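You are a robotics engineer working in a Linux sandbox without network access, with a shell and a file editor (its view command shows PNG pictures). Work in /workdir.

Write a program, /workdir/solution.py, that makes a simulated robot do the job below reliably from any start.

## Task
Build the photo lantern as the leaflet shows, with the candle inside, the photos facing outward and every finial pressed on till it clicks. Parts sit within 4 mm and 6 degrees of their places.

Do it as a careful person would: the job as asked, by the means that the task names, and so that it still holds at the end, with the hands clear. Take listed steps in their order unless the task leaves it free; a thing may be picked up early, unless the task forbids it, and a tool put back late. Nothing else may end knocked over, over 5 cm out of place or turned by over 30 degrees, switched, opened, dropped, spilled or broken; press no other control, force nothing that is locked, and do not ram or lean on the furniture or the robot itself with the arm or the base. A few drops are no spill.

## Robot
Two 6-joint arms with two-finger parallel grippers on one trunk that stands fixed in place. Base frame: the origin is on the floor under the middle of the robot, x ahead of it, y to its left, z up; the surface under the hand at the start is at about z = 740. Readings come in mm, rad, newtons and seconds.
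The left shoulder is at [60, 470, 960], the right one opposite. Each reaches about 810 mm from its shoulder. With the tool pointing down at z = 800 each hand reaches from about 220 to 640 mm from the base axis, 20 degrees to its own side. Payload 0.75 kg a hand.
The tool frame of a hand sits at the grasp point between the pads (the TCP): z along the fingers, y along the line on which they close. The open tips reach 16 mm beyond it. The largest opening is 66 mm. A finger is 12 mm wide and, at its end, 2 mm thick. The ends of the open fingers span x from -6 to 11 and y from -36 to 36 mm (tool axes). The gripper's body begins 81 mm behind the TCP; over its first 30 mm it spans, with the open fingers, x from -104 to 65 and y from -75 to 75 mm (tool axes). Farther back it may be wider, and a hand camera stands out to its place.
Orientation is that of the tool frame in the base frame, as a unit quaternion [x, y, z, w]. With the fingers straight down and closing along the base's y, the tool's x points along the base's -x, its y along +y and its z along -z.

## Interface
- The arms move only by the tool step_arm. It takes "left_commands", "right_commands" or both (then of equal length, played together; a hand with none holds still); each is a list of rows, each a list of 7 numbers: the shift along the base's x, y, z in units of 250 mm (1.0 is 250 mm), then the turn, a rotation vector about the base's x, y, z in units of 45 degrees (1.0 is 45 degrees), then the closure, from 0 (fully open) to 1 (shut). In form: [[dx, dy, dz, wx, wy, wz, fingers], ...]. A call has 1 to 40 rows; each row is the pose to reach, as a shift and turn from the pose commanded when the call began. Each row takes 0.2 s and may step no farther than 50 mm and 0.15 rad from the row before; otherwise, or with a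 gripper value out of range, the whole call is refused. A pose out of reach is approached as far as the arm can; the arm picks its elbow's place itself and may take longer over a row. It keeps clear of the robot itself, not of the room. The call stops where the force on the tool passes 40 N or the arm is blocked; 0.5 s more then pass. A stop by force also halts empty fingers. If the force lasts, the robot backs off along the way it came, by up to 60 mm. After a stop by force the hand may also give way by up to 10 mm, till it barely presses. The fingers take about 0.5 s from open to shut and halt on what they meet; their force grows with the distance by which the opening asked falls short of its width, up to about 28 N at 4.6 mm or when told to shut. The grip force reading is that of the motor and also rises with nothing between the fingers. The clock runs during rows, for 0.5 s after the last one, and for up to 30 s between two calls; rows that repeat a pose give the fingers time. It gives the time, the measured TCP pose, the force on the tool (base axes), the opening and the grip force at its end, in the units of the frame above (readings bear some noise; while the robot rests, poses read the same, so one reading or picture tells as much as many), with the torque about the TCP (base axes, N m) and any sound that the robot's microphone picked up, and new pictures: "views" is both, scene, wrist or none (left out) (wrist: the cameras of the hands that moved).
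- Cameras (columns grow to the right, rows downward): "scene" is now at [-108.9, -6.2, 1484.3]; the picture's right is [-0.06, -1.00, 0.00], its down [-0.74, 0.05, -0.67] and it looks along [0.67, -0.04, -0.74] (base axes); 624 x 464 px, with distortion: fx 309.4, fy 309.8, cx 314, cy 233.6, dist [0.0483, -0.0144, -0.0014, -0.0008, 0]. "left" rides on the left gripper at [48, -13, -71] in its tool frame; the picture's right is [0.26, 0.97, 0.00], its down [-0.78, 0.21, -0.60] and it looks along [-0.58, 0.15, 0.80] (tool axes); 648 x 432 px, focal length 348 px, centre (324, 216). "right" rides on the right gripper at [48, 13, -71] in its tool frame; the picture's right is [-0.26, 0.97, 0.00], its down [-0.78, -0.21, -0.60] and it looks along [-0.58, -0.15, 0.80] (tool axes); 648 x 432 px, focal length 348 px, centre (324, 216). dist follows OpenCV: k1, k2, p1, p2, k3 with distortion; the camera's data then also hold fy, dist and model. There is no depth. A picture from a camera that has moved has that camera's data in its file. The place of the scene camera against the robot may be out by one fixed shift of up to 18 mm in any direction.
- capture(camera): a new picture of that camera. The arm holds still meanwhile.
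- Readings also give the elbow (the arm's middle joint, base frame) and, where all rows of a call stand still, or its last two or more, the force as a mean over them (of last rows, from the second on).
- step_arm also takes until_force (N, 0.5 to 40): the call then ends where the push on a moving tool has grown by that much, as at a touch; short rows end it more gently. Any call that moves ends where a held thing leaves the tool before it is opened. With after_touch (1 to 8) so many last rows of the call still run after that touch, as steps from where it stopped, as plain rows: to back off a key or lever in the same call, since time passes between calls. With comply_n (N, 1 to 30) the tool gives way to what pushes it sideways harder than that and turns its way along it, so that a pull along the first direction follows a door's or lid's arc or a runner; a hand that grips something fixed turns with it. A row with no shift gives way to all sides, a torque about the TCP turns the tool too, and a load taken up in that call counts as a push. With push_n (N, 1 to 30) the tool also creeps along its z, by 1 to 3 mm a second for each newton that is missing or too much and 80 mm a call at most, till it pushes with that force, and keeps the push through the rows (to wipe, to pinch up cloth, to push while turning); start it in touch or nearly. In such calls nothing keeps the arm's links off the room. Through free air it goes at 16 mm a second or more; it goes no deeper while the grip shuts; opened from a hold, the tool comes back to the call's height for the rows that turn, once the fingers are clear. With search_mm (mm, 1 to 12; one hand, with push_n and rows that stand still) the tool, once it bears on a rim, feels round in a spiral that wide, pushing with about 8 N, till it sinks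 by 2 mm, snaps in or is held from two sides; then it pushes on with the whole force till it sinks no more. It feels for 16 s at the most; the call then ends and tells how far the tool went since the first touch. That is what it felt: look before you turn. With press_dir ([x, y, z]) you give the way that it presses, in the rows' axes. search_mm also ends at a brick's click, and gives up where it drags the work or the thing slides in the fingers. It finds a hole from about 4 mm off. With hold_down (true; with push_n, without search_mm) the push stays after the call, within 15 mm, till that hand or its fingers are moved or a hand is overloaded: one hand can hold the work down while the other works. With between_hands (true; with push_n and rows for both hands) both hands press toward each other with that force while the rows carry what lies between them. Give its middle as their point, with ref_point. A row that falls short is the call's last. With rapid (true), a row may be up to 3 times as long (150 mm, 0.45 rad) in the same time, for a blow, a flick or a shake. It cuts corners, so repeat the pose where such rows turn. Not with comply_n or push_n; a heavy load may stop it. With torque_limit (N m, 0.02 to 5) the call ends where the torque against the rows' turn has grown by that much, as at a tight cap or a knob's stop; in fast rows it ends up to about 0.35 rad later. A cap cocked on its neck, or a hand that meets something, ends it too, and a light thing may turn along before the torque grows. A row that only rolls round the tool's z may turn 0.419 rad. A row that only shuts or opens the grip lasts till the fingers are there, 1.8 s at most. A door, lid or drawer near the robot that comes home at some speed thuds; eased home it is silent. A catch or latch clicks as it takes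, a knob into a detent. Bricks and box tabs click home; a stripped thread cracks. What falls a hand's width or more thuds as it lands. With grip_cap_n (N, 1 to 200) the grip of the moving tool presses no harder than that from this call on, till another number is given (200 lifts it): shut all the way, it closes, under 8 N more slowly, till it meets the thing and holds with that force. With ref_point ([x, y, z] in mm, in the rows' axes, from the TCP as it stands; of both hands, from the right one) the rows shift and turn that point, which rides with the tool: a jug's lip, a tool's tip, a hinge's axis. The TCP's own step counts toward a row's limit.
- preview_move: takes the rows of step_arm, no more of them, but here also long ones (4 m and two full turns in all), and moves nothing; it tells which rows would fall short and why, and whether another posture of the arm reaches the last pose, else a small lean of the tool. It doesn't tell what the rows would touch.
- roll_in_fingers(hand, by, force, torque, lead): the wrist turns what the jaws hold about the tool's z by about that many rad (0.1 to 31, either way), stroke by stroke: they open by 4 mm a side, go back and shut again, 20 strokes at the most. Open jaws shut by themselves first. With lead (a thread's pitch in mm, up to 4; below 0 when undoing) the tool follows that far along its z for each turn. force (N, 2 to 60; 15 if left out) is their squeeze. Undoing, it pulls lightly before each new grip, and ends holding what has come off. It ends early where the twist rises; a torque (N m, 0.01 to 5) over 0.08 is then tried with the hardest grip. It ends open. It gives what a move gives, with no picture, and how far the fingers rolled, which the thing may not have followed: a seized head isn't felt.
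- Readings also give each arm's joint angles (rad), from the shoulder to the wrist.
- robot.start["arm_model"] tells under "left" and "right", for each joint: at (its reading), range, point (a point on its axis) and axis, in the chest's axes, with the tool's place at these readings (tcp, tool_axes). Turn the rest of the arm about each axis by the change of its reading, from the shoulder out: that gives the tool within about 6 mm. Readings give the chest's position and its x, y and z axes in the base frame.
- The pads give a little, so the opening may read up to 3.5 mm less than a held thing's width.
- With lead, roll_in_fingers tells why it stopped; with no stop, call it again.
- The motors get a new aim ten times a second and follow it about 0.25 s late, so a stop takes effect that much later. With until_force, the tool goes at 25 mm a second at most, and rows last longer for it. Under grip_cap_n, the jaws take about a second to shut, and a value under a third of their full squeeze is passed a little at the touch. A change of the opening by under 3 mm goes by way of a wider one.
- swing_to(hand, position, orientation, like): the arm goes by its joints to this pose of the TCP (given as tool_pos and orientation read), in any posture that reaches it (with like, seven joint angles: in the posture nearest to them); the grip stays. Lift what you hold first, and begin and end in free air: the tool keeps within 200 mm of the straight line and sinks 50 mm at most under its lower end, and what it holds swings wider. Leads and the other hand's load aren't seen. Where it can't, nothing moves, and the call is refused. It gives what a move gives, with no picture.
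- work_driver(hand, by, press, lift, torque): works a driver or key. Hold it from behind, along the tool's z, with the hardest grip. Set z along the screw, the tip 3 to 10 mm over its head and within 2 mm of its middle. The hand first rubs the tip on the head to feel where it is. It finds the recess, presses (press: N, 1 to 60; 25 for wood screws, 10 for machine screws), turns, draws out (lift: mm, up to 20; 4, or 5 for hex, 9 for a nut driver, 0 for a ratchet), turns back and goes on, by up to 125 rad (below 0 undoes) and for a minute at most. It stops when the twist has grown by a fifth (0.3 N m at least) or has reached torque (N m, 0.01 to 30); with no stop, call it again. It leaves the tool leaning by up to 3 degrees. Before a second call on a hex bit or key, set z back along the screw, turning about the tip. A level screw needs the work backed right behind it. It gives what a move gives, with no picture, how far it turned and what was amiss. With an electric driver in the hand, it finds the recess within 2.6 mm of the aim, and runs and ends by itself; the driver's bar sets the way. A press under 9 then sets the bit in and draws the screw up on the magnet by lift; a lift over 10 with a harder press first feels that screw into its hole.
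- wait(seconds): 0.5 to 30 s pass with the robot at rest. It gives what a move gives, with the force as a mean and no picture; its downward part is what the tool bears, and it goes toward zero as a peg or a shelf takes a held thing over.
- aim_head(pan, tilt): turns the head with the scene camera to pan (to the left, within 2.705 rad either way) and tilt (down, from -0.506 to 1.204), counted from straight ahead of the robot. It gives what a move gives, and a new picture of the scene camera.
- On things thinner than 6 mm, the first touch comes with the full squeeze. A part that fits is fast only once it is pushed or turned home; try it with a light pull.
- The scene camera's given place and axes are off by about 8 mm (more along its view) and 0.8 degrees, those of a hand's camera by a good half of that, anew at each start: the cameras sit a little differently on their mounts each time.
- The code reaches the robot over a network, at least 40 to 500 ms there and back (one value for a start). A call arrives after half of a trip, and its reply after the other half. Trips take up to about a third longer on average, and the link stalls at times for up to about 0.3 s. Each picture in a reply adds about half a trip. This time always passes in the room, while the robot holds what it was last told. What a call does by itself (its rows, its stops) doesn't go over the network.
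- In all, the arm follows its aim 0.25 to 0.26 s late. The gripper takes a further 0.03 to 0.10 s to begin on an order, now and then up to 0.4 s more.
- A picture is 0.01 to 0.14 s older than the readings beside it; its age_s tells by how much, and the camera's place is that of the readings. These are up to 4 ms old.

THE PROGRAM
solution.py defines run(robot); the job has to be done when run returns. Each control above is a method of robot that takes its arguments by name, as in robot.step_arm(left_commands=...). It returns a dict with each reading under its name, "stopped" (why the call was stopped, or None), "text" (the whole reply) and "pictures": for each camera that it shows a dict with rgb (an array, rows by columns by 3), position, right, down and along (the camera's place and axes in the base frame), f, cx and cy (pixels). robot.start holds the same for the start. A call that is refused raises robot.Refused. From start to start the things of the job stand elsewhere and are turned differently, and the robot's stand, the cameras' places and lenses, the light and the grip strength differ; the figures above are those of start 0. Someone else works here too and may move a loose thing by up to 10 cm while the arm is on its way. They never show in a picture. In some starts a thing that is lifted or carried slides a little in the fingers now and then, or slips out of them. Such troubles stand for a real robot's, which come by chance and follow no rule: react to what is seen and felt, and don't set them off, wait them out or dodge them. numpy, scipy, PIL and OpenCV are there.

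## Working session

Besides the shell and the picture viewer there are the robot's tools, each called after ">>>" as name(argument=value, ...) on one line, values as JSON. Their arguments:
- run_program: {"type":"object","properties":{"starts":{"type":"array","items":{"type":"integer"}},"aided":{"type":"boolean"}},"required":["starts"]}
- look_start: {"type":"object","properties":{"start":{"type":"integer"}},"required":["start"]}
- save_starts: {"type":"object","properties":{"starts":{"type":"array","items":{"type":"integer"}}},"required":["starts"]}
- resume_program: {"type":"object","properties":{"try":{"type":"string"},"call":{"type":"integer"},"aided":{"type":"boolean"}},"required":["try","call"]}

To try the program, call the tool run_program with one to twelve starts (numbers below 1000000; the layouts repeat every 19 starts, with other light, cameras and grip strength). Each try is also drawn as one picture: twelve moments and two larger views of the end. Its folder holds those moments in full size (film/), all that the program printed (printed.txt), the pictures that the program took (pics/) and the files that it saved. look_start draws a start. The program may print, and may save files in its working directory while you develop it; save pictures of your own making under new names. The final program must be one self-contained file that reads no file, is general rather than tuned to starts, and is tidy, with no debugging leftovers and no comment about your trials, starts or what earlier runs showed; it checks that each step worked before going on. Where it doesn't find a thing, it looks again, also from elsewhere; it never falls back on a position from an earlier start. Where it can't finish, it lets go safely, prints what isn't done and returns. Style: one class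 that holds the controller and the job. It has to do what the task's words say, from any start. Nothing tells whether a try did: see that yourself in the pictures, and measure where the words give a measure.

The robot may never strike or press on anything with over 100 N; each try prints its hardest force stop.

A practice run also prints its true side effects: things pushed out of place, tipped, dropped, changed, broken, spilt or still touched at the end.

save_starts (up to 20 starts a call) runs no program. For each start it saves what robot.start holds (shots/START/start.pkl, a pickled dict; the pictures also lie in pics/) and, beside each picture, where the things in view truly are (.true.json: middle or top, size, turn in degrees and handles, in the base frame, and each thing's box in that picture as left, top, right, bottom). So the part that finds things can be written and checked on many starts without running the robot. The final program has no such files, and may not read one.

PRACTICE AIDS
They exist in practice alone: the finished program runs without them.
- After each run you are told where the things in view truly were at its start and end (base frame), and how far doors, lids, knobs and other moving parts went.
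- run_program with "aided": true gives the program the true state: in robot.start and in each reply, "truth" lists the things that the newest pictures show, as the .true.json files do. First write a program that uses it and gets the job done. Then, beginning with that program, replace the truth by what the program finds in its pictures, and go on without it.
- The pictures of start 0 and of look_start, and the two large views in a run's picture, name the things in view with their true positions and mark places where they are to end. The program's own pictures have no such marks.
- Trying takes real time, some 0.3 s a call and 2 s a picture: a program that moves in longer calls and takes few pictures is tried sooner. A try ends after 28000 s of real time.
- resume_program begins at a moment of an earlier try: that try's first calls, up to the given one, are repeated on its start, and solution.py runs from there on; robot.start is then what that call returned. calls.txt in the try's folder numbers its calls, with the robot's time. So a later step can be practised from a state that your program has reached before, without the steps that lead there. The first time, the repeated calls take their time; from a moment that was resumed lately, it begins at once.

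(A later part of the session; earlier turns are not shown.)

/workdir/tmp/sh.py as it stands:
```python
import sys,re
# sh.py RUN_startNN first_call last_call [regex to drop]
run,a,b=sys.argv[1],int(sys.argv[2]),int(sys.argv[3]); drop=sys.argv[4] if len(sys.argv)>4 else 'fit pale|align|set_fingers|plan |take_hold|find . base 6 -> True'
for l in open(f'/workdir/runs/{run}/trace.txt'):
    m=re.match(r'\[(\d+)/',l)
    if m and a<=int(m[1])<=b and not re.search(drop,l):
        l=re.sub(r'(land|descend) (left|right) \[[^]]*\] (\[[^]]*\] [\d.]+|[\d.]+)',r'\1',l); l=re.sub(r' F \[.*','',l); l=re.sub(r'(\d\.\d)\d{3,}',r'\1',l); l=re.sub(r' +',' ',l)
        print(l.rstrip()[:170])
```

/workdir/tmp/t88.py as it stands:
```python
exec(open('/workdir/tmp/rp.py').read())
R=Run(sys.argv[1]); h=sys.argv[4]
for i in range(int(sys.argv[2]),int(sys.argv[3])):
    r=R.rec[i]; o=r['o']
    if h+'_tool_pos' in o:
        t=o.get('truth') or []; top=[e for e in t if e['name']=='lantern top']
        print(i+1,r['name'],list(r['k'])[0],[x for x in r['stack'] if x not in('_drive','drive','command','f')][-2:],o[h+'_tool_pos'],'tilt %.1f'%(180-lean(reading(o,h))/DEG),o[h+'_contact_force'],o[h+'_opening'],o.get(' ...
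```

>>> run_program(starts=[85,86,87,91,92,93,94,95,96,97,98,99], aided=true)

```text
start 85: the program ran to its end; ended at 2114 s after 834 calls; force stops 0; side effects: none; picture: runs/021_start85/film.png
truly, at the start (base frame, mm): lantern base middle [548.0, -6.0, 752.0], turned -28.0 degrees; lantern pillar middle [590.0, 378.0, 813.0], turned -83.0 degrees; lantern pillar middle [595.0, 335.0, 813.0], turned -83.0 degrees; lantern pillar middle [601.0, 291.0, 813.0], turned -83.0 degrees; lantern pillar middle [606.0, 247.0, 813.0], turned -83.0 degrees; lantern pillar middle [612.0, 204.0, 813.0], turned -83.0 degrees; lantern pillar middle [618.0, 160.0, 813.0], turned -83.0 degrees; battery candle middle [331.0, -42.0, 774.0], turned -155.0 degrees; lantern top middle [400.0, 401.0, 753.0], turned -170.0 degrees; blue photo slide middle [437.0, -295.0, 809.0], turned -90.0 degrees; orange photo slide middle [442.0, -205.0, 809.0], turned -90.0 degrees; green photo slide middle [512.0, -385.0, 809.0], turned -90.0 degrees; blue photo slide middle [517.0, -205.0, 809.0], turned -90.0 degrees; orange photo slide middle [437.0, -385.0, 809.0], turned -90.0 degrees; green photo slide middle [517.0, -295.0, 809.0], turned -90.0 degrees; gold finial middle [373.0, 88.0, 752.0], turned 145.0 degrees
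truly, at the end (base frame, mm): lantern base middle [362.0, 21.0, 752.0], turned -22.0 degrees; lantern pillar middle [373.0, -60.0, 812.0], turned -93.0 degrees; lantern pillar middle [297.0, -29.0, 813.0], turned -82.0 degrees; lantern pillar middle [427.0, 71.0, 813.0], turned -62.0 degrees; lantern pillar middle [286.0, 52.0, 813.0], turned -100.0 degrees; lantern pillar middle [351.0, 102.0, 813.0], turned -92.0 degrees; lantern top middle [362.0, 21.0, 877.0], turned 158.0 degrees; blue photo slide middle [292.0, 11.0, 821.0], turned -82.0 degrees; orange photo slide middle [334.0, -45.0, 821.0], turned -22.0 degrees; green photo slide middle [318.0, 77.0, 821.0], turned -142.0 degrees; blue photo slide middle [432.0, 31.0, 821.0], turned 98.0 degrees; orange photo slide middle [388.0, 87.0, 821.0], turned 158.0 degrees; green photo slide middle [406.0, -35.0, 821.0], turned 38.0 degrees; gold finial middle [426.0, 71.0, 883.0], turned -162.0 degrees; gold finial middle [439.0, -10.0, 882.0], turned 159.0 degrees; gold finial middle [287.0, 52.0, 883.0], turned -3.0 degrees
The lantern is built.
[834/165] end real 2222 s, clock 2114.1

start 86: the program ran to its end; ended at 1790 s after 785 calls; force stops 0; side effects: none; picture: runs/021_start86/film.png
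truly, at the start (base frame, mm): lantern base middle [377.0, -22.0, 752.0], turned -168.0 degrees; lantern pillar middle [592.0, 315.0, 813.0], turned -100.0 degrees; lantern pillar middle [585.0, 272.0, 813.0], turned -100.0 degrees; lantern pillar middle [578.0, 228.0, 813.0], turned -100.0 degrees; lantern pillar middle [571.0, 185.0, 813.0], turned -100.0 degrees; lantern pillar middle [563.0, 141.0, 813.0], turned -100.0 degrees; lantern pillar middle [556.0, 98.0, 813.0], turned -100.0 degrees; battery candle middle [401.0, -218.0, 774.0], turned -114.0 degrees; lantern top middle [388.0, 232.0, 753.0], turned -113.0 degrees; blue photo slide middle [456.0, -408.0, 809.0], turned -89.0 degrees; orange photo slide middle [459.0, -318.0, 809.0], turned -89.0 degrees; green photo slide middle [532.0, -497.0, 809.0], turned -89.0 degrees; blue photo slide middle [534.0, -317.0, 809.0], turned -89.0 degrees; orange photo slide middle [457.0, -498.0, 809.0], turned -89.0 degrees; green photo slide middle [535.0, -407.0, 809.0], turned -89.0 degrees; gold finial middle [354.0, -376.0, 752.0], turned 144.0 degrees
truly, at the end (base frame, mm): lantern base middle [368.0, 8.0, 752.0], turned -167.0 degrees; lantern pillar middle [344.0, -71.0, 812.0], turned -118.0 degrees; lantern pillar middle [448.0, 26.0, 812.0], turned -85.0 degrees; lantern pillar middle [288.0, -10.0, 813.0], turned -87.0 degrees; lantern pillar middle [313.0, 68.0, 812.0], turned -126.0 degrees; lantern top middle [369.0, 7.0, 877.0], turned -107.0 degrees; blue photo slide middle [300.0, 29.0, 821.0], turned -107.0 degrees; orange photo slide middle [316.0, -40.0, 821.0], turned -47.0 degrees; green photo slide middle [353.0, 77.0, 821.0], turned -168.0 degrees; blue photo slide middle [437.0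, -14.0, 821.0], turned 73.0 degrees; orange photo slide middle [421.0, 56.0, 821.0], turned 132.0 degrees; green photo slide middle [385.0, -62.0, 821.0], turned 13.0 degrees; gold finial middle [313.0, 68.0, 883.0], turned -37.0 degrees; gold finial middle [448.0, 26.0, 882.0], turned 61.0 degrees; gold finial middle [345.0, -71.0, 882.0], turned 71.0 degrees; gold finial middle [425.0, -53.0, 882.0], turned -83.0 degrees
The lantern is built.
[785/158] end real 1964 s, clock 1790.0

start 87: the program ran to its end; ended at 2135 s after 890 calls; force stops 0; side effects: none; picture: runs/021_start87/film.png
truly, at the start (base frame, mm): lantern base middle [433.0, -59.0, 752.0], turned -95.0 degrees; lantern pillar middle [582.0, 355.0, 813.0], turned -88.0 degrees; lantern pillar middle [583.0, 311.0, 813.0], turned -88.0 degrees; lantern pillar middle [585.0, 267.0, 813.0], turned -88.0 degrees; lantern pillar middle [587.0, 223.0, 813.0], turned -88.0 degrees; lantern pillar middle [588.0, 179.0, 813.0], turned -88.0 degrees; lantern pillar middle [590.0, 135.0, 813.0], turned -88.0 degrees; battery candle middle [295.0, -107.0, 774.0], turned -77.0 degrees; lantern top middle [413.0, 342.0, 753.0], turned -88.0 degrees; blue photo slide middle [436.0, -356.0, 809.0], turned -87.0 degrees; orange photo slide middle [435.0, -266.0, 809.0], turned -87.0 degrees; green photo slide middle [516.0, -442.0, 809.0], turned -87.0 degrees; blue photo slide middle [510.0, -262.0, 809.0], turned -87.0 degrees; orange photo slide middle [441.0, -446.0, 809.0], turned -87.0 degrees; green photo slide middle [515.0, -352.0, 809.0], turned -87.0 degrees; gold finial middle [321.0, -524.0, 752.0], turned -29.0 degrees
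truly, at the end (base frame, mm): lantern base middle [364.0, 5.0, 752.0], turned -90.0 degrees; lantern pillar middle [435.0, -36.0, 812.0], turned -86.0 degrees; lantern pillar middle [364.0, -77.0, 812.0], turned -100.0 degrees; lantern pillar middle [435.0, 46.0, 812.0], turned -94.0 degrees; lantern pillar middle [292.0, -36.0, 813.0], turned -93.0 degrees; lantern pillar middle [364.0, 87.0, 812.0], turned -78.0 degrees; lantern pillar middle [293.0, 46.0, 813.0], turned -108.0 degrees; lantern top middle [364.0, 5.0, 877.0], turned -90.0 degrees; blue photo slide middle [292.0, 6.0, 821.0], turned -91.0 degrees; orange photo slide middle [327.0, -56.0, 821.0], turned -30.0 degrees; green photo slide middle [328.0, 67.0, 821.0], turned -151.0 degrees; blue photo slide middle [435.0, 5.0, 821.0], turned 90.0 degrees; orange photo slide middle [399.0, 67.0, 821.0], turned 150.0 degrees; green photo slide middle [399.0, -56.0, 821.0], turned 30.0 degrees; gold finial middle [292.0, -36.0, 883.0], turned 106.0 degrees; gold finial middle [435.0, 46.0, 882.0], turned 106.0 degrees
Trouble: the candle is not where it was
The lantern is built.
[890/178] end real 2281 s, clock 2134.9

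start 91: the program ran to its end; ended at 2254 s after 918 calls; force stops 0; side effects: none; picture: runs/021_start91/film.png
truly, at the start (base frame, mm): lantern base middle [417.0, 92.0, 752.0], turned -173.0 degrees; lantern pillar middle [632.0, 476.0, 813.0], turned -112.0 degrees; lantern pillar middle [616.0, 435.0, 813.0], turned -112.0 degrees; lantern pillar middle [599.0, 394.0, 813.0], turned -112.0 degrees; lantern pillar middle [583.0, 353.0, 813.0], turned -112.0 degrees; lantern pillar middle [567.0, 312.0, 813.0], turned -112.0 degrees; lantern pillar middle [551.0, 271.0, 813.0], turned -112.0 degrees; battery candle middle [334.0, 252.0, 774.0], turned 54.0 degrees; lantern top middle [380.0, 414.0, 753.0], turned -82.0 degrees; blue photo slide middle [440.0, -247.0, 809.0], turned -87.0 degrees; orange photo slide middle [440.0, -157.0, 809.0], turned -87.0 degrees; green photo slide middle [520.0, -333.0, 809.0], turned -87.0 degrees; blue photo slide middle [515.0, -153.0, 809.0], turned -87.0 degrees; orange photo slide middle [445.0, -337.0, 809.0], turned -87.0 degrees; green photo slide middle [519.0, -243.0, 809.0], turned -87.0 degrees; gold finial middle [590.0, 45.0, 752.0], turned 99.0 degrees
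truly, at the end (base frame, mm): lantern base middle [366.0, 15.0, 752.0], turned -168.0 degrees; lantern pillar middle [310.0, 75.0, 812.0], turned -148.0 degrees; lantern pillar middle [285.0, -3.0, 812.0], turned 160.0 degrees; lantern pillar middle [341.0, -63.0, 813.0], turned 151.0 degrees; lantern pillar middle [421.0, -45.0, 813.0], turned 167.0 degrees; lantern top middle [365.0, 15.0, 877.0], turned -107.0 degrees; blue photo slide middle [298.0, 36.0, 821.0], turned -107.0 degrees; orange photo slide middle [313.0, -33.0, 821.0], turned -48.0 degrees; green photo slide middle [350.0, 85.0, 821.0], turned -167.0 degrees; blue photo slide middle [433.0, -6.0, 821.0], turned 73.0 degrees; orange photo slide middle [417.0, 63.0, 821.0], turned 133.0 degrees; green photo slide middle [381.0, -55.0, 821.0], turned 13.0 degrees; gold finial middle [446.0, 33.0, 883.0], turned 99.0 degrees; gold finial middle [421.0, -45.0, 883.0], turned -160.0 degrees; gold finial middle [309.0, 75.0, 882.0], turned -133.0 degrees; gold finial middle [341.0, -63.0, 883.0], turned 38.0 degrees
The lantern is built.
[918/183] end real 2425 s, clock 2253.6

start 92: the program ran to its end; ended at 2108 s after 884 calls; force stops 0; side effects: none; picture: runs/021_start92/film.png
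truly, at the start (base frame, mm): lantern base middle [425.0, 100.0, 752.0], turned -91.0 degrees; lantern pillar middle [594.0, 443.0, 813.0], turned -96.0 degrees; lantern pillar middle [589.0, 399.0, 813.0], turned -96.0 degrees; lantern pillar middle [585.0, 356.0, 813.0], turned -96.0 degrees; lantern pillar middle [580.0, 312.0, 813.0], turned -96.0 degrees; lantern pillar middle [576.0, 268.0, 813.0], turned -96.0 degrees; lantern pillar middle [571.0, 224.0, 813.0], turned -96.0 degrees; battery candle middle [624.0, 79.0, 774.0], turned -88.0 degrees; lantern top middle [394.0, 430.0, 753.0], turned 158.0 degrees; blue photo slide middle [360.0, -198.0, 809.0], turned -89.0 degrees; orange photo slide middle [362.0, -108.0, 809.0], turned -89.0 degrees; green photo slide middle [436.0, -286.0, 809.0], turned -89.0 degrees; blue photo slide middle [437.0, -106.0, 809.0], turned -89.0 degrees; orange photo slide middle [361.0, -288.0, 809.0], turned -89.0 degrees; green photo slide middle [439.0, -196.0, 809.0], turned -89.0 degrees; gold finial middle [636.0, -93.0, 752.0], turned -103.0 degrees
truly, at the end (base frame, mm): lantern base middle [370.0, 66.0, 752.0], turned -87.0 degrees; lantern pillar middle [374.0, -16.0, 813.0], turned -142.0 degrees; lantern pillar middle [439.0, 111.0, 812.0], turned -69.0 degrees; lantern pillar middle [301.0, 23.0, 813.0], turned -90.0 degrees; lantern pillar middle [297.0, 104.0, 813.0], turned -127.0 degrees; lantern top middle [370.0, 67.0, 877.0], turned 153.0 degrees; blue photo slide middle [299.0, 63.0, 821.0], turned -87.0 degrees; orange photo slide middle [337.0, 4.0, 821.0], turned -27.0 degrees; green photo slide middle [332.0, 126.0, 821.0], turned -147.0 degrees; blue photo slide middle [442.0, 71.0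, 821.0], turned 93.0 degrees; orange photo slide middle [403.0, 130.0, 821.0], turned 152.0 degrees; green photo slide middle [409.0, 8.0, 821.0], turned 33.0 degrees; gold finial middle [366.0, 149.0, 882.0], turned -86.0 degrees; gold finial middle [443.0, 29.0, 883.0], turned 82.0 degrees; gold finial middle [301.0, 24.0, 883.0], turned -134.0 degrees; gold finial middle [439.0, 111.0, 882.0], turned -118.0 degrees
Trouble: the finial 3 is not where it was
The lantern is built.
[884/177] end real 2245 s, clock 2107.6

start 93: the program ran to its end; ended at 2021 s after 911 calls; force stops 0; side effects: none; picture: runs/021_start93/film.png
truly, at the start (base frame, mm): lantern base middle [469.0, 68.0, 752.0], turned 175.0 degrees; lantern pillar middle [513.0, 526.0, 813.0], turned -92.0 degrees; lantern pillar middle [512.0, 483.0, 813.0], turned -92.0 degrees; lantern pillar middle [511.0, 439.0, 813.0], turned -92.0 degrees; lantern pillar middle [510.0, 395.0, 813.0], turned -92.0 degrees; lantern pillar middle [508.0, 351.0, 813.0], turned -92.0 degrees; lantern pillar middle [507.0, 307.0, 813.0], turned -92.0 degrees; battery candle middle [315.0, 49.0, 774.0], turned 158.0 degrees; lantern top middle [348.0, 347.0, 753.0], turned 76.0 degrees; blue photo slide middle [376.0, -236.0, 809.0], turned -85.0 degrees; orange photo slide middle [373.0, -145.0, 809.0], turned -85.0 degrees; green photo slide middle [459.0, -319.0, 809.0], turned -85.0 degrees; blue photo slide middle [448.0, -139.0, 809.0], turned -85.0 degrees; orange photo slide middle [384.0, -325.0, 809.0], turned -85.0 degrees; green photo slide middle [455.0, -229.0, 809.0], turned -85.0 degrees; gold finial middle [311.0, -218.0, 752.0], turned 135.0 degrees
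truly, at the end (base frame, mm): lantern base middle [343.0, 29.0, 752.0], turned -170.0 degrees; lantern pillar middle [262.0, 14.0, 813.0], turned -179.0 degrees; lantern pillar middle [315.0, -48.0, 812.0], turned 149.0 degrees; lantern pillar middle [290.0, 92.0, 813.0], turned -127.0 degrees; lantern top middle [343.0, 29.0, 877.0], turned 70.0 degrees; blue photo slide middle [276.0, 53.0, 821.0], turned -110.0 degrees; orange photo slide middle [289.0, -17.0, 821.0], turned -50.0 degrees; green photo slide middle [330.0, 99.0, 821.0], turned -170.0 degrees; blue photo slide middle [411.0, 5.0, 821.0], turned 70.0 degrees; orange photo slide middle [397.0, 75.0, 821.0], turned 130.0 degrees; green photo slide middle [356.0, -40.0, 821.0], turned 10.0 degrees; gold finial middle [315.0, -48.0, 882.0], turned -66.0 degrees; gold finial middle [396.0, -33.0, 882.0], turned -155.0 degrees; gold finial middle [371.0, 106.0, 883.0], turned 160.0 degrees; gold finial middle [290.0, 92.0, 883.0], turned 10.0 degrees; gold finial middle [262.0, 14.0, 883.0], turned 74.0 degrees
The lantern is built.
[911/186] end real 2231 s, clock 2021.1

start 94: the program ran to its end; ended at 1849 s after 848 calls; force stops 0; side effects: none; picture: runs/021_start94/film.png
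truly, at the start (base frame, mm): lantern base middle [472.0, 83.0, 752.0], turned -165.0 degrees; lantern pillar middle [567.0, 455.0, 813.0], turned -86.0 degrees; lantern pillar middle [570.0, 411.0, 813.0], turned -86.0 degrees; lantern pillar middle [573.0, 367.0, 813.0], turned -86.0 degrees; lantern pillar middle [576.0, 323.0, 813.0], turned -86.0 degrees; lantern pillar middle [579.0, 279.0, 813.0], turned -86.0 degrees; lantern pillar middle [582.0, 235.0, 813.0], turned -86.0 degrees; battery candle middle [356.0, 276.0, 774.0], turned -109.0 degrees; lantern top middle [363.0, 459.0, 753.0], turned -42.0 degrees; blue photo slide middle [374.0, -195.0, 809.0], turned -106.0 degrees; orange photo slide middle [403.0, -109.0, 809.0], turned -106.0 degrees; green photo slide middle [422.0, -302.0, 809.0], turned -106.0 degrees; blue photo slide middle [475.0, -130.0, 809.0], turned -106.0 degrees; orange photo slide middle [350.0, -281.0, 809.0], turned -106.0 degrees; green photo slide middle [450.0, -216.0, 809.0], turned -106.0 degrees; gold finial middle [445.0, 245.0, 752.0], turned 43.0 degrees
truly, at the end (base frame, mm): lantern base middle [345.0, 54.0, 752.0], turned -159.0 degrees; lantern pillar middle [332.0, -27.0, 813.0], turned -88.0 degrees; lantern pillar middle [269.0, 25.0, 813.0], turned -99.0 degrees; lantern pillar middle [282.0, 106.0, 812.0], turned -118.0 degrees; lantern top middle [345.0, 55.0, 877.0], turned -99.0 degrees; blue photo slide middle [275.0, 66.0, 821.0], turned -99.0 degrees; orange photo slide middle [300.0, 0.0, 822.0], turned -39.0 degrees; green photo slide middle [320.0, 121.0, 821.0], turned -160.0 degrees; blue photo slide middle [416.0, 43.0, 821.0], turned 82.0 degrees; orange photo slide middle [391.0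, 109.0, 821.0], turned 141.0 degrees; green photo slide middle [370.0, -12.0, 821.0], turned 21.0 degrees; gold finial middle [359.0, 135.0, 882.0], turned 63.0 degrees; gold finial middle [332.0, -27.0, 883.0], turned 39.0 degrees; gold finial middle [282.0, 107.0, 882.0], turned -2.0 degrees; gold finial middle [409.0, 2.0, 883.0], turned 170.0 degrees; gold finial middle [269.0, 25.0, 883.0], turned 124.0 degrees
Trouble: the finial 6 is not where it was
The lantern is built.
[848/176] end real 2056 s, clock 1849.0

start 95: the program ran to its end; ended at 1853 s after 853 calls; force stops 0; side effects: none; picture: runs/021_start95/film.png
truly, at the start (base frame, mm): lantern base middle [532.0, -58.0, 752.0], turned 34.0 degrees; lantern pillar middle [536.0, 367.0, 813.0], turned -91.0 degrees; lantern pillar middle [535.0, 323.0, 813.0], turned -91.0 degrees; lantern pillar middle [535.0, 279.0, 813.0], turned -91.0 degrees; lantern pillar middle [534.0, 235.0, 813.0], turned -91.0 degrees; lantern pillar middle [533.0, 191.0, 813.0], turned -91.0 degrees; lantern pillar middle [532.0, 147.0, 813.0], turned -91.0 degrees; battery candle middle [322.0, -192.0, 774.0], turned 43.0 degrees; lantern top middle [376.0, 290.0, 753.0], turned -101.0 degrees; blue photo slide middle [502.0, -346.0, 809.0], turned -99.0 degrees; orange photo slide middle [520.0, -257.0, 809.0], turned -99.0 degrees; green photo slide middle [562.0, -446.0, 809.0], turned -99.0 degrees; blue photo slide middle [594.0, -269.0, 809.0], turned -99.0 degrees; orange photo slide middle [488.0, -434.0, 809.0], turned -99.0 degrees; green photo slide middle [580.0, -358.0, 809.0], turned -99.0 degrees; gold finial middle [312.0, -328.0, 752.0], turned -51.0 degrees
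truly, at the end (base frame, mm): lantern base middle [368.0, 9.0, 752.0], turned 42.0 degrees; lantern pillar middle [308.0, -46.0, 812.0], turned -103.0 degrees; lantern pillar middle [290.0, 34.0, 812.0], turned -93.0 degrees; lantern pillar middle [350.0, 89.0, 812.0], turned -110.0 degrees; lantern top middle [368.0, 9.0, 877.0], turned -137.0 degrees; blue photo slide middle [298.0, -6.0, 821.0], turned -77.0 degrees; orange photo slide middle [347.0, -60.0, 821.0], turned -17.0 degrees; green photo slide middle [320.0, 61.0, 821.0], turned -137.0 degrees; blue photo slide middle [438.0, 24.0, 821.0], turned 103.0 degrees; orange photo slide middle [390.0, 77.0, 821.0], turned 163.0 degrees; green photo slide middle [416.0, -43.0, 821.0], turned 43.0 degrees; gold finial middle [308.0, -46.0, 882.0], turned -118.0 degrees; gold finial middle [446.0, -15.0, 883.0], turned -44.0 degrees; gold finial middle [350.0, 89.0, 882.0], turned 102.0 degrees; gold finial middle [386.0, -72.0, 883.0], turned -165.0 degrees; gold finial middle [289.0, 34.0, 882.0], turned 139.0 degrees
The lantern is built.
[853/180] end real 2036 s, clock 1853.0

start 96: the program ran to its end; ended at 1972 s after 804 calls; force stops 0; side effects: none; picture: runs/021_start96/film.png
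truly, at the start (base frame, mm): lantern base middle [536.0, 90.0, 752.0], turned -16.0 degrees; lantern pillar middle [543.0, 488.0, 813.0], turned -69.0 degrees; lantern pillar middle [559.0, 447.0, 813.0], turned -69.0 degrees; lantern pillar middle [575.0, 406.0, 813.0], turned -69.0 degrees; lantern pillar middle [591.0, 365.0, 813.0], turned -69.0 degrees; lantern pillar middle [607.0, 324.0, 813.0], turned -69.0 degrees; lantern pillar middle [623.0, 283.0, 813.0], turned -69.0 degrees; battery candle middle [465.0, 274.0, 774.0], turned 50.0 degrees; lantern top middle [397.0, 496.0, 753.0], turned -84.0 degrees; blue photo slide middle [481.0, -208.0, 809.0], turned -93.0 degrees; orange photo slide middle [490.0, -118.0, 809.0], turned -93.0 degrees; green photo slide middle [551.0, -302.0, 809.0], turned -93.0 degrees; blue photo slide middle [565.0, -122.0, 809.0], turned -93.0 degrees; orange photo slide middle [476.0, -298.0, 809.0], turned -93.0 degrees; green photo slide middle [560.0, -212.0, 809.0], turned -93.0 degrees; gold finial middle [301.0, -199.0, 752.0], turned -55.0 degrees
truly, at the end (base frame, mm): lantern base middle [373.0, 14.0, 752.0], turned -16.0 degrees; lantern pillar middle [314.0, -42.0, 813.0], turned -102.0 degrees; lantern pillar middle [294.0, 38.0, 813.0], turned -93.0 degrees; lantern pillar middle [353.0, 94.0, 813.0], turned -87.0 degrees; lantern top middle [372.0, 15.0, 877.0], turned -136.0 degrees; blue photo slide middle [303.0, -3.0, 821.0], turned -76.0 degrees; orange photo slide middle [352.0, -54.0, 821.0], turned -16.0 degrees; green photo slide middle [324.0, 66.0, 821.0], turned -136.0 degrees; blue photo slide middle [442.0, 32.0, 821.0], turned 103.0 degrees; orange photo slide middle [393.0, 83.0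, 821.0], turned 163.0 degrees; green photo slide middle [422.0, -37.0, 821.0], turned 44.0 degrees; gold finial middle [314.0, -42.0, 883.0], turned 32.0 degrees; gold finial middle [432.0, 71.0, 883.0], turned -62.0 degrees; gold finial middle [353.0, 94.0, 883.0], turned -105.0 degrees; gold finial middle [391.0, -64.0, 883.0], turned 151.0 degrees; gold finial middle [294.0, 38.0, 883.0], turned 157.0 degrees
The lantern is built.
[804/166] end real 2132 s, clock 1972.3

start 97: the program ran to its end; ended at 581 s after 226 calls; force stops 0; side effects: none; picture: runs/021_start97/film.png
truly, at the start (base frame, mm): lantern base middle [518.0, 11.0, 752.0], turned 0.0 degrees; lantern pillar middle [515.0, 426.0, 813.0], turned -97.0 degrees; lantern pillar middle [509.0, 382.0, 813.0], turned -97.0 degrees; lantern pillar middle [503.0, 339.0, 813.0], turned -97.0 degrees; lantern pillar middle [497.0, 295.0, 813.0], turned -97.0 degrees; lantern pillar middle [492.0, 251.0, 813.0], turned -97.0 degrees; lantern pillar middle [486.0, 208.0, 813.0], turned -97.0 degrees; battery candle middle [592.0, 309.0, 774.0], turned -75.0 degrees; lantern top middle [329.0, 273.0, 753.0], turned 0.0 degrees; blue photo slide middle [391.0, -237.0, 809.0], turned -88.0 degrees; orange photo slide middle [391.0, -147.0, 809.0], turned -88.0 degrees; green photo slide middle [469.0, -324.0, 809.0], turned -88.0 degrees; blue photo slide middle [466.0, -144.0, 809.0], turned -88.0 degrees; orange photo slide middle [394.0, -327.0, 809.0], turned -88.0 degrees; green photo slide middle [470.0, -234.0, 809.0], turned -88.0 degrees; gold finial middle [355.0, -68.0, 752.0], turned 177.0 degrees
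truly, at the end (base frame, mm): lantern base middle [498.0, 21.0, 752.0], turned -3.0 degrees; lantern pillar middle [578.0, 377.0, 746.0], turned 172.0 degrees; lantern pillar middle [508.0, 383.0, 813.0], turned -97.0 degrees; lantern pillar middle [503.0, 339.0, 813.0], turned -97.0 degrees; lantern pillar middle [497.0, 296.0, 813.0], turned -97.0 degrees; lantern pillar middle [492.0, 252.0, 813.0], turned -97.0 degrees; lantern pillar middle [486.0, 208.0, 813.0], turned -97.0 degrees; battery candle middle [592.0, 309.0, 774.0], turned -75.0 degrees; lantern top middle [329.0, 273.0, 753.0], turned 0.0 degrees; blue photo slide middle [391.0, -237.0, 809.0], turned -88.0 degrees; orange photo slide middle [391.0, -147.0, 809.0], turned -88.0 degrees; green photo slide middle [469.0, -324.0, 809.0], turned -88.0 degrees; blue photo slide middle [466.0, -144.0, 809.0], turned -88.0 degrees; orange photo slide middle [394.0, -327.0, 809.0], turned -88.0 degrees; green photo slide middle [470.0, -234.0, 809.0], turned -88.0 degrees; gold finial middle [470.0, 539.0, 752.0], turned 42.0 degrees
Trouble: the base is not where it was
Trouble: the base is not where it was
Trouble: the base is not where it was
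Trouble: the pillar 1 is not seen in the fingers
Trouble: the base is not where it was
Trouble: the base is not where it was
Trouble: the base is not where it was
Not done: 6 of the pillars, the candle, the top, 6 of the slides, 6 of the finials
[226/71] end real 569 s, clock 580.9

start 98: the program ran to its end; ended at 2132 s after 948 calls; force stops 0; side effects: none; picture: runs/021_start98/film.png
truly, at the start (base frame, mm): lantern base middle [442.0, -51.0, 752.0], turned -2.0 degrees; lantern pillar middle [567.0, 303.0, 813.0], turned -90.0 degrees; lantern pillar middle [567.0, 259.0, 813.0], turned -90.0 degrees; lantern pillar middle [567.0, 215.0, 813.0], turned -90.0 degrees; lantern pillar middle [567.0, 171.0, 813.0], turned -90.0 degrees; lantern pillar middle [567.0, 127.0, 813.0], turned -90.0 degrees; lantern pillar middle [567.0, 83.0, 813.0], turned -90.0 degrees; battery candle middle [368.0, 95.0, 774.0], turned -29.0 degrees; lantern top middle [362.0, 345.0, 753.0], turned 147.0 degrees; blue photo slide middle [391.0, -299.0, 809.0], turned -99.0 degrees; orange photo slide middle [409.0, -211.0, 809.0], turned -99.0 degrees; green photo slide middle [451.0, -400.0, 809.0], turned -99.0 degrees; blue photo slide middle [483.0, -223.0, 809.0], turned -99.0 degrees; orange photo slide middle [377.0, -388.0, 809.0], turned -99.0 degrees; green photo slide middle [469.0, -312.0, 809.0], turned -99.0 degrees; gold finial middle [512.0, 153.0, 752.0], turned 98.0 degrees
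truly, at the end (base frame, mm): lantern base middle [367.0, 8.0, 752.0], turned -4.0 degrees; lantern pillar middle [320.0, -60.0, 812.0], turned -113.0 degrees; lantern pillar middle [285.0, 14.0, 813.0], turned -101.0 degrees; lantern pillar middle [331.0, 82.0, 812.0], turned -83.0 degrees; lantern top middle [367.0, 8.0, 877.0], turned 116.0 degrees; blue photo slide middle [302.0, -22.0, 821.0], turned -65.0 degrees; orange photo slide middle [362.0, -62.0, 821.0], turned -5.0 degrees; green photo slide middle [307.0, 48.0, 821.0], turned -124.0 degrees; blue photo slide middle [430.0, 39.0, 821.0], turned 116.0 degrees; orange photo slide middle [371.0, 80.0, 821.0], turned 176.0 degrees; green photo slide middle [425.0, -32.0, 821.0], turned 55.0 degrees; gold finial middle [413.0, 76.0, 882.0], turned 51.0 degrees; gold finial middle [402.0, -66.0, 882.0], turned 69.0 degrees; gold finial middle [320.0, -60.0, 883.0], turned 132.0 degrees; gold finial middle [286.0, 14.0, 883.0], turned -122.0 degrees; gold finial middle [448.0, 2.0, 882.0], turned 123.0 degrees
The lantern is built.
[948/193] end real 2291 s, clock 2132.2

start 99: the program ran to its end; ended at 1721 s after 742 calls; force stops 0; side effects: none; picture: runs/021_start99/film.png
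truly, at the start (base frame, mm): lantern base middle [435.0, 55.0, 752.0], turned 12.0 degrees; lantern pillar middle [515.0, 421.0, 813.0], turned -93.0 degrees; lantern pillar middle [513.0, 377.0, 813.0], turned -93.0 degrees; lantern pillar middle [510.0, 334.0, 813.0], turned -93.0 degrees; lantern pillar middle [508.0, 290.0, 813.0], turned -93.0 degrees; lantern pillar middle [505.0, 246.0, 813.0], turned -93.0 degrees; lantern pillar middle [503.0, 202.0, 813.0], turned -93.0 degrees; battery candle middle [592.0, 211.0, 774.0], turned 69.0 degrees; lantern top middle [325.0, 428.0, 753.0], turned -115.0 degrees; blue photo slide middle [384.0, -285.0, 809.0], turned -87.0 degrees; orange photo slide middle [383.0, -195.0, 809.0], turned -87.0 degrees; green photo slide middle [464.0, -371.0, 809.0], turned -87.0 degrees; blue photo slide middle [458.0, -191.0, 809.0], turned -87.0 degrees; orange photo slide middle [389.0, -375.0, 809.0], turned -87.0 degrees; green photo slide middle [463.0, -281.0, 809.0], turned -87.0 degrees; gold finial middle [593.0, -163.0, 752.0], turned 80.0 degrees
truly, at the end (base frame, mm): lantern base middle [353.0, 26.0, 752.0], turned 12.0 degrees; lantern pillar middle [328.0, -52.0, 812.0], turned -119.0 degrees; lantern pillar middle [273.0, 9.0, 813.0], turned -89.0 degrees; lantern pillar middle [298.0, 86.0, 812.0], turned -126.0 degrees; lantern top middle [353.0, 26.0, 877.0], turned -168.0 degrees; blue photo slide middle [284.0, 48.0, 821.0], turned -108.0 degrees; orange photo slide middle [301.0, -23.0, 821.0], turned -47.0 degrees; green photo slide middle [338.0, 96.0, 821.0], turned -167.0 degrees; blue photo slide middle [421.0, 5.0, 821.0], turned 73.0 degrees; orange photo slide middle [405.0, 74.0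, 821.0], turned 132.0 degrees; green photo slide middle [369.0, -44.0, 821.0], turned 12.0 degrees; gold finial middle [434.0, 44.0, 883.0], turned 124.0 degrees; gold finial middle [378.0, 104.0, 883.0], turned 6.0 degrees; gold finial middle [298.0, 86.0, 883.0], turned 33.0 degrees; gold finial middle [273.0, 8.0, 883.0], turned 66.0 degrees; gold finial middle [408.0, -35.0, 883.0], turned 115.0 degrees
The lantern is built.
[742/157] end real 1859 s, clock 1721.1
```

```bash
cd /workdir; python3 tmp/sh.py 021_start97 0 135 'align|set_fingers|plan |travel|glide|cal max' | cut -c1-130 | awk '{ if ($2=="fit") { last=$0; next } if (last!="") print last; last=""; print }' | tail -75
```

```text
[0/0] STEP get_bearings clock None real 0
[4/2] survey -> [('base', 'pale', [527.0, 8.0]), ('top', 'pale', [335.0, 275.0]), ('candle', 'white', [610.0, 312.0]), ('leaflet',
[4/2] learn_arm left top 4
[17/6] fit pale share 1.00 n 243 [-0.4 -0.3 0.4 0.1 -0.1 0. ] at [324.4 272.1 740.4]
[17/6] learn_arm left base 5
[29/11] fit pale share 0.99 n 328 [ 0.4 0.7 -0.5 0. 0.1 0.1] at [513.9 10.3 739.5]
[29/11] learn_arm right base 5
[45/16] fit pale share 1.00 n 273 [-0.1 0.3 -0.1 0. 0. -0. ] at [512.7 12.2 739.9]
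[45/16] locate right slide rack
[48/17] fit rack share 0.90 n 63 [-0.2 0. -0.8 -0. 0. 1.4] at [ 424.1 -234.9 739.2]
[48/17] find . slide rack 36 -> True
[48/17] locate left pillar rack
[52/18] fit rack share 0.83 n 133 [-1.3 0.1 2.1 0. 0. -0.2] at [496. 316.2 742.1]
[52/18] find . pillar rack 36 -> True
[52/18] search candle
[52/18] STEP bring_base clock 147.3 real 135
[52/18] bring_base
[52/18] search candle
[52/18] work_way -> [512.8 11.6 740. ] [428.8 45.7 740. ] [340. 28. 740.] [523, 571]
[52/18] put_aside finial 1 . .
[52/18] locate right finial 1
[56/19] fit gold share 0.91 n 42 [-0.2 0.1 -0. 0. 0. 0. ] at [293.1 52.1 740. ]
[56/19] find . finial 1 36 -> True
[56/19] pick finial 1 . 30
[56/19] take_hold finial 1 .
[59/20] fit gold share 0.94 n 65 [0.2 0. 0.5 0. 0. 0. ] at [293.4 52.2 740.5]
[59/20] find . finial 1 10 -> True
[61/21] fit gold share 0.79 n 68 [-0.1 0.4 0.4 -0. -0. -0. ] at [293.3 52.6 740.4]
[61/21] find . finial 1 8 -> True
[69/21] push_home right [ 275. -155. 740.] 0 -> False -1.4 0
[69/21] let_go right
[72/21] put_aside finial 3 . .
[72/21] locate left finial 3
[77/22] fit gold share 1.00 n 46 [ 0.4 -1.3 -1.8 -0. -0. -0. ] at [349.8 -66.3 738.2]
[77/22] find . finial 3 36 -> True
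[77/22] pick finial 3 . 30
[77/22] take_hold finial 3 .
[80/23] fit gold share 0.91 n 67 [ 2. -2.2 -1.8 -0. 0. -0. ] at [349.8 -66.4 738.2]
[80/23] find . finial 3 10 -> True
[82/24] fit gold share 0.90 n 86 [ 2.5 -2. -1.8 0. -0. 0. ] at [350.3 -66.5 738.2]
[82/24] find . finial 3 8 -> True
[88/24] push_home left [470. 535. 740.] 0 -> False -0.3 0
[88/24] let_go left
[91/24] slide_base .
[95/25] fit pale share 0.99 n 196 [-0. -0.4 -0. -0. -0. -0. ] at [512.8 11.2 740. ]
[95/25] find . base 15 -> True
[101/25] locate left base
[104/26] fit pale share 0.04 n 14 [ 0.1 -13.9 0.1 -0. -0. -8.3] at [340.1 14.1 740.1]
[104/26] find . base 36 -> False
[104/26] fit pale share 0.24 n 83 [121.8 -2.4 -0.5 0.1 0. -2.9] at [461.8 25.6 739.5]
[104/26] find . base 110 -> False
[106/27] fit pale share 0.05 n 16 [ -0.3 -11.1 0. 0. -0. -10. ] at [339.7 16.9 740. ]
[106/27] find . base 36 -> False
[106/27] fit pale share 0.13 n 45 [ 8.8 -77.5 0.1 0. -0. -3.1] at [348.8 -49.5 740.1]
[106/27] find . base 110 -> False
[106/27] TROUBLE RuntimeError('the base is not where it was') ['bring_base', 'slide_base', 'locate']
[106/27] STEP recover clock 272.1 real 235
[106/27] recover
[109/28] survey -> [('base', 'pale', [340.0, 28.0]), ('top', 'pale', [326.0, 271.0]), ('candle', 'white', [598.0, 312.0]), ('leafl
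[109/28] STEP bring_base clock 278.7 real 246
[109/28] bring_base
[109/28] search candle
[109/28] work_way -> [340. 28. 740.] [340. 28. 740.] [340. 28. 740.] [523, 571]
[109/28] learn_arm left base 4
[123/32] fit pale share 0.15 n 42 [ 3.5 -63.2 -3.1 5.3 0.8 1.2] at [343.5 -35.2 736.9]
[123/32] learn_arm right base 4
[134/36] fit pale share 0.07 n 19 [-51. 29.9 11.3 -4. -2.4 8.1] at [289. 57.9 751.3]
[134/36] STEP set_pillar clock 365.8 real 309
[134/36] set_pillar
[134/36] locate left pillar rack
```

View /workdir/runs/021_start97/film.png

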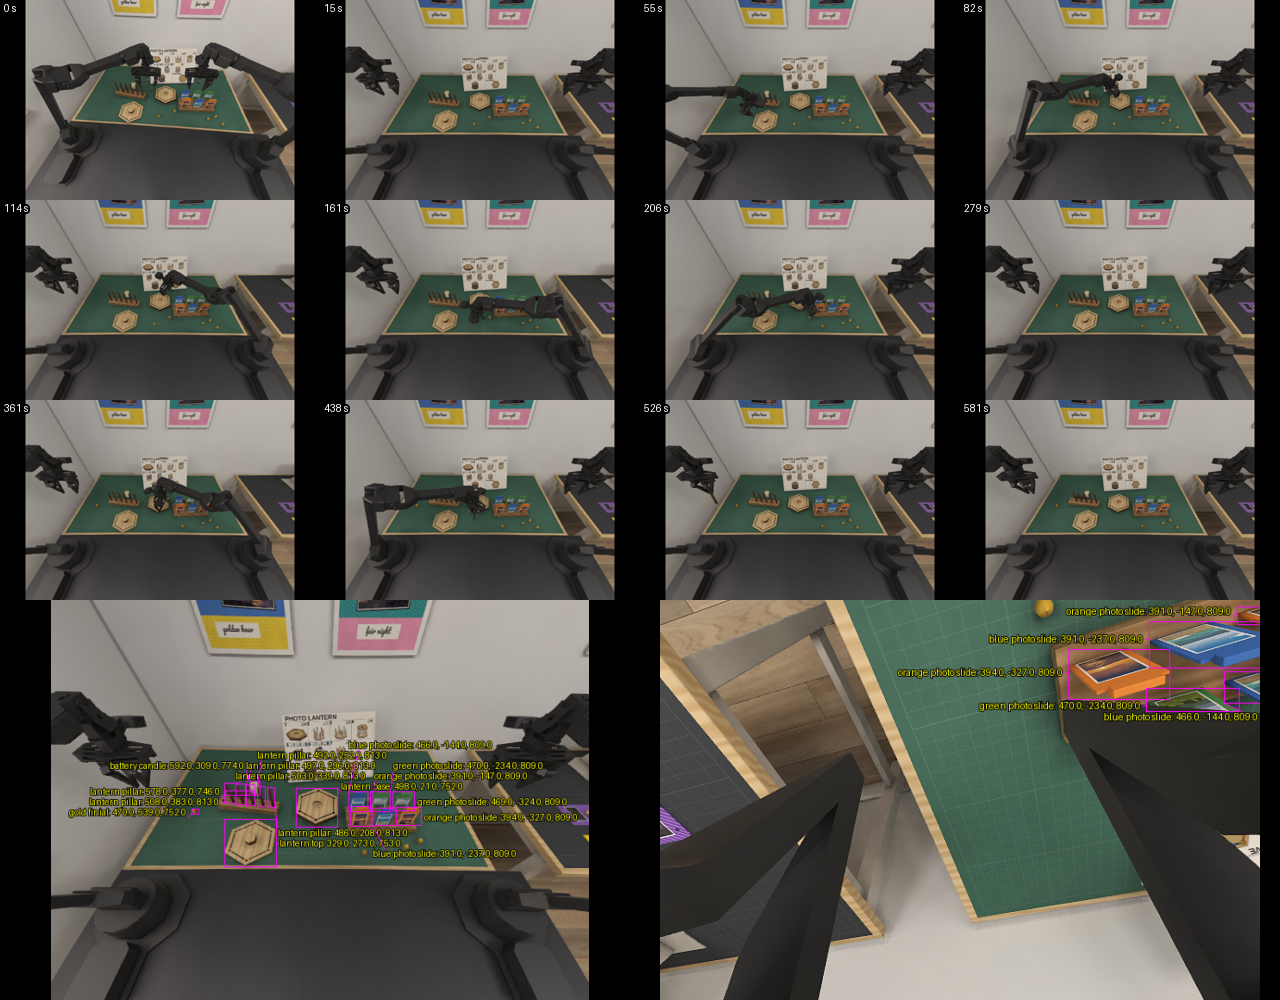

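```bash
cd /workdir && python3 tmp/sh.py 021_start97 91 101 'xx' | cut -c1-150; python3 tmp/t88.py 021_start97 93 101 left | cut -c1-170;  python3 tmp/sh.py 021_start97 135 226 'align|set_fingers|plan |cal max|fit pale|find . base|survey' | cut -c1-130 | tail -50
```

```text
[91/24] glide left [471.4 537.6 799.6] 14 -> [-0.1 0.1 2.3 0.3 -0.4 0.2]
[91/24] slide_base .
[92/24] set_fingers left 22 -> 21.6
[94/24] travel left [511.2 12.8 836.1] -> [ 2.1 1.8 3. -0.5 -0.6 0.7]
[95/25] fit pale share 0.99 n 196 [-0. -0.4 -0. -0. -0. -0. ] at [512.8 11.2 740. ]
[95/25] fit pale share 0.99 n 196 [-0. -0.4 -0. -0. -0. -0. ] at [512.8 11.2 740. ]
[95/25] find . base 15 -> True
[96/25] glide left [511.2 12.4 788.1] 20 -> [-2.7 -2. 0.1 -0.1 -0.2 -0.5]
[97/25] glide left [511.2 12.4 775.1] 4 [-0. -0. -1.5] -> [-0.7 -3.4 0.3 -0.6 -0.6 0.1]
[98/25] glide left [419. 50.3 775.1] 8 [-3.2 1.3 -1.5] -> [ 1.5 -0.6 -5.2 -0.4 -0.4 0.1]
[99/25] glide left [329.6 27.4 775.1] 8 [-3.4 -0.7 -1.5] -> [ 9.2 2.8 -1.4 -0.5 -0.4 1.1]
[100/25] glide left [338.5 29.2 779.1] 10 [0. 0. 0.] -> [-2.4 -0.1 -3.2 0.2 0.4 0.3]
[101/25] glide left [340.9 29.3 842.3] 14 -> [-3.5 0.1 -5.3 0.3 0.3 0.2]
[101/25] locate left base
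94 step_arm left_commands ['slide_base', 'travel'] [514.2, 8.1, 833.3] tilt 16.4 [6.3, -5.3, 2.1] 21.6 
96 step_arm left_commands ['slide_base', 'glide'] [518.6, 11.6, 788.2] tilt 16.9 [5.9, -5.9, 1.3] 21.6 
97 step_arm left_commands ['slide_base', 'glide'] [516.5, 13.1, 775.0] tilt 16.3 [-12.4, 14.1, 2.6] 21.6 
98 step_arm left_commands ['slide_base', 'glide'] [421.0, 47.7, 780.9] tilt 16.5 [8.2, -8.5, -2.2] 21.6 
99 step_arm left_commands ['slide_base', 'glide'] [323.2, 20.6, 777.3] tilt 16.4 [5.7, -10.2, -5.3] 21.6 
100 step_arm left_commands ['slide_base', 'glide'] [343.7, 25.3, 783.1] tilt 17.5 [-4.2, 6.2, 0.7] 21.6 
101 step_arm left_commands ['slide_base', 'glide'] [347.8, 25.1, 848.3] tilt 17.9 [0.9, -3.4, -5.2] 21.6 
[198/62] see_foot left . -> True
[199/62] travel left [388.9 -30.8 926. ] -> [ 0.9 -0.9 -1.1 0.2 0.1 0.1]
[200/63] fit brown share 0.64 n 87 [ 1.8 -1.7 0.1 -0.9 -0.9 -0. ] at [389.3 -30.4 844.8]
[200/63] fit brown share 0.49 n 67 [ 1. -2.5 0.5 -2.1 -1.1 -0.1] at [375.3 -8.3 847.5]
[200/63] see_held left pillar 1 1 True change [ 2.3 0.6 0.1 0.3 -1.2 0. ] reach 4
[200/63] fit brown share 0.80 n 106 [-0.7 -0.1 -0. -0. 0.4 0. ] at [387.6 -28.7 844.7]
[200/63] see_foot left . -> True
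[200/63] locate left base
[201/63] travel left [310.7 60. 895.3] -> [ 0.2 0.4 0.6 -0.2 -0.1 0.1]
[203/64] travel left [300. 44.6 895.3] -> [-0.1 0.6 -1.3 0.2 0.1 0. ]
[204/65] TROUBLE RuntimeError('the base is not where it was') ['set_pillar', 'sink_in', 'bring', 'locate']
[204/65] STEP recover clock 519.6 real 507
[204/65] recover
[206/65] travel left [ 300. 470. 1080.] -> [-0.5 0.3 0.6 -0.2 0.1 0.2]
[207/66] STEP set_pillar clock 526.2 real 519
[207/66] set_pillar
[208/66] travel left [366.9 -16. 866. ] -> [ 0.1 -1. -0.2 -0.2 -0.2 -0.1]
[209/67] fit brown share 0.93 n 126 [-0.2 0.2 0.1 0.1 0.2 0.1] at [365.3 -13.3 783.8]
[209/67] see_held left pillar 1 1 True change [-0.3 -0.1 0.1 -0.1 0.2 0.1] reach 4
[209/67] fit brown share 0.94 n 127 [-0. 0. 0. 0. 0. 0.1] at [365.3 -13.3 783.8]
[209/67] see_foot left . -> True
[210/67] travel left [350.6 -11.3 891. ] -> [ 0.1 0.7 0.1 -0.1 -0. -0. ]
[211/68] fit brown share 0.83 n 111 [ 0.2 -0.2 -0.1 -0.1 -0.1 0.1] at [349.7 -10.3 808.7]
[211/68] see_held left pillar 1 1 True change [ 0.2 0.1 -0.1 0. -0.2 0.1] reach 4
[211/68] fit brown share 0.83 n 110 [ 0. -0. -0. 0. -0. 0.1] at [349.7 -10.3 808.7]
[211/68] see_foot left . -> True
[212/68] travel left [389. -31.2 926. ] -> [-0.6 -1.2 0.8 0.1 0.1 0.1]
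[213/69] fit brown share 0.64 n 87 [ 1.3 -1.3 -0. -0.7 -0.7 0. ] at [390.2 -30.1 843.1]
[213/69] fit brown share 0.47 n 63 [ 0.5 -1.5 0.8 -1.6 -1. -0.1] at [376.2 -7.4 846.2]
[213/69] see_held left pillar 1 1 True change [ 1.8 0.5 -0. 0.3 -1. 0. ] reach 4
[213/69] fit brown share 0.86 n 115 [-0.6 -0.1 0. 0. 0.3 0. ] at [388.8 -28.8 843.1]
[213/69] see_foot left . -> True
[213/69] locate left base
[214/69] travel left [310.7 60. 895.3] -> [ 1.2 -0.7 -0.1 -0.2 0.2 -0.1]
[216/70] travel left [300. 44.6 895.3] -> [-0.4 0.2 -0.3 0.2 -0.1 0. ]
[217/71] TROUBLE RuntimeError('the base is not where it was') ['set_pillar', 'sink_in', 'bring', 'locate']
[217/71] STEP put_back clock 548.8 real 544
[217/71] put_back left
[219/71] travel left [511.4 423.8 854.6] -> [ 0.4 -2.4 -0.3 -0.2 0.1 -0.4]
[220/71] glide left [511. 426.3 828.1] 3 [0. 0. 0.] -> [ -7.4 10. -14.6 1.1 2.2 0.3]
[220/71] stir left [511. 426.3 828.1] 1.5
[221/71] stir left [511. 426.3 828.1] 3.0
[222/71] press 3.0 [ -6.2 11.5 -11.2 0.6 1.8 1.1]
[222/71] push_home left [509.8 425.2 747.1] 0 -> False 9.7 0
[222/71] let_go left
[225/71] glide left [517.6 413.6 913.9] 14 -> [-0.7 1.4 0.9 0.2 -0.1 0. ]
[225/71] STEP park clock 576.9 real 566
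[226/71] travel left [ 300. 470. 1080.] -> [ 0. 1.3 0.6 0.2 -0. 0.2]
[226/71] STEP park clock 580.9 real 569
[226/71] end real 569 s, clock 580.9
```

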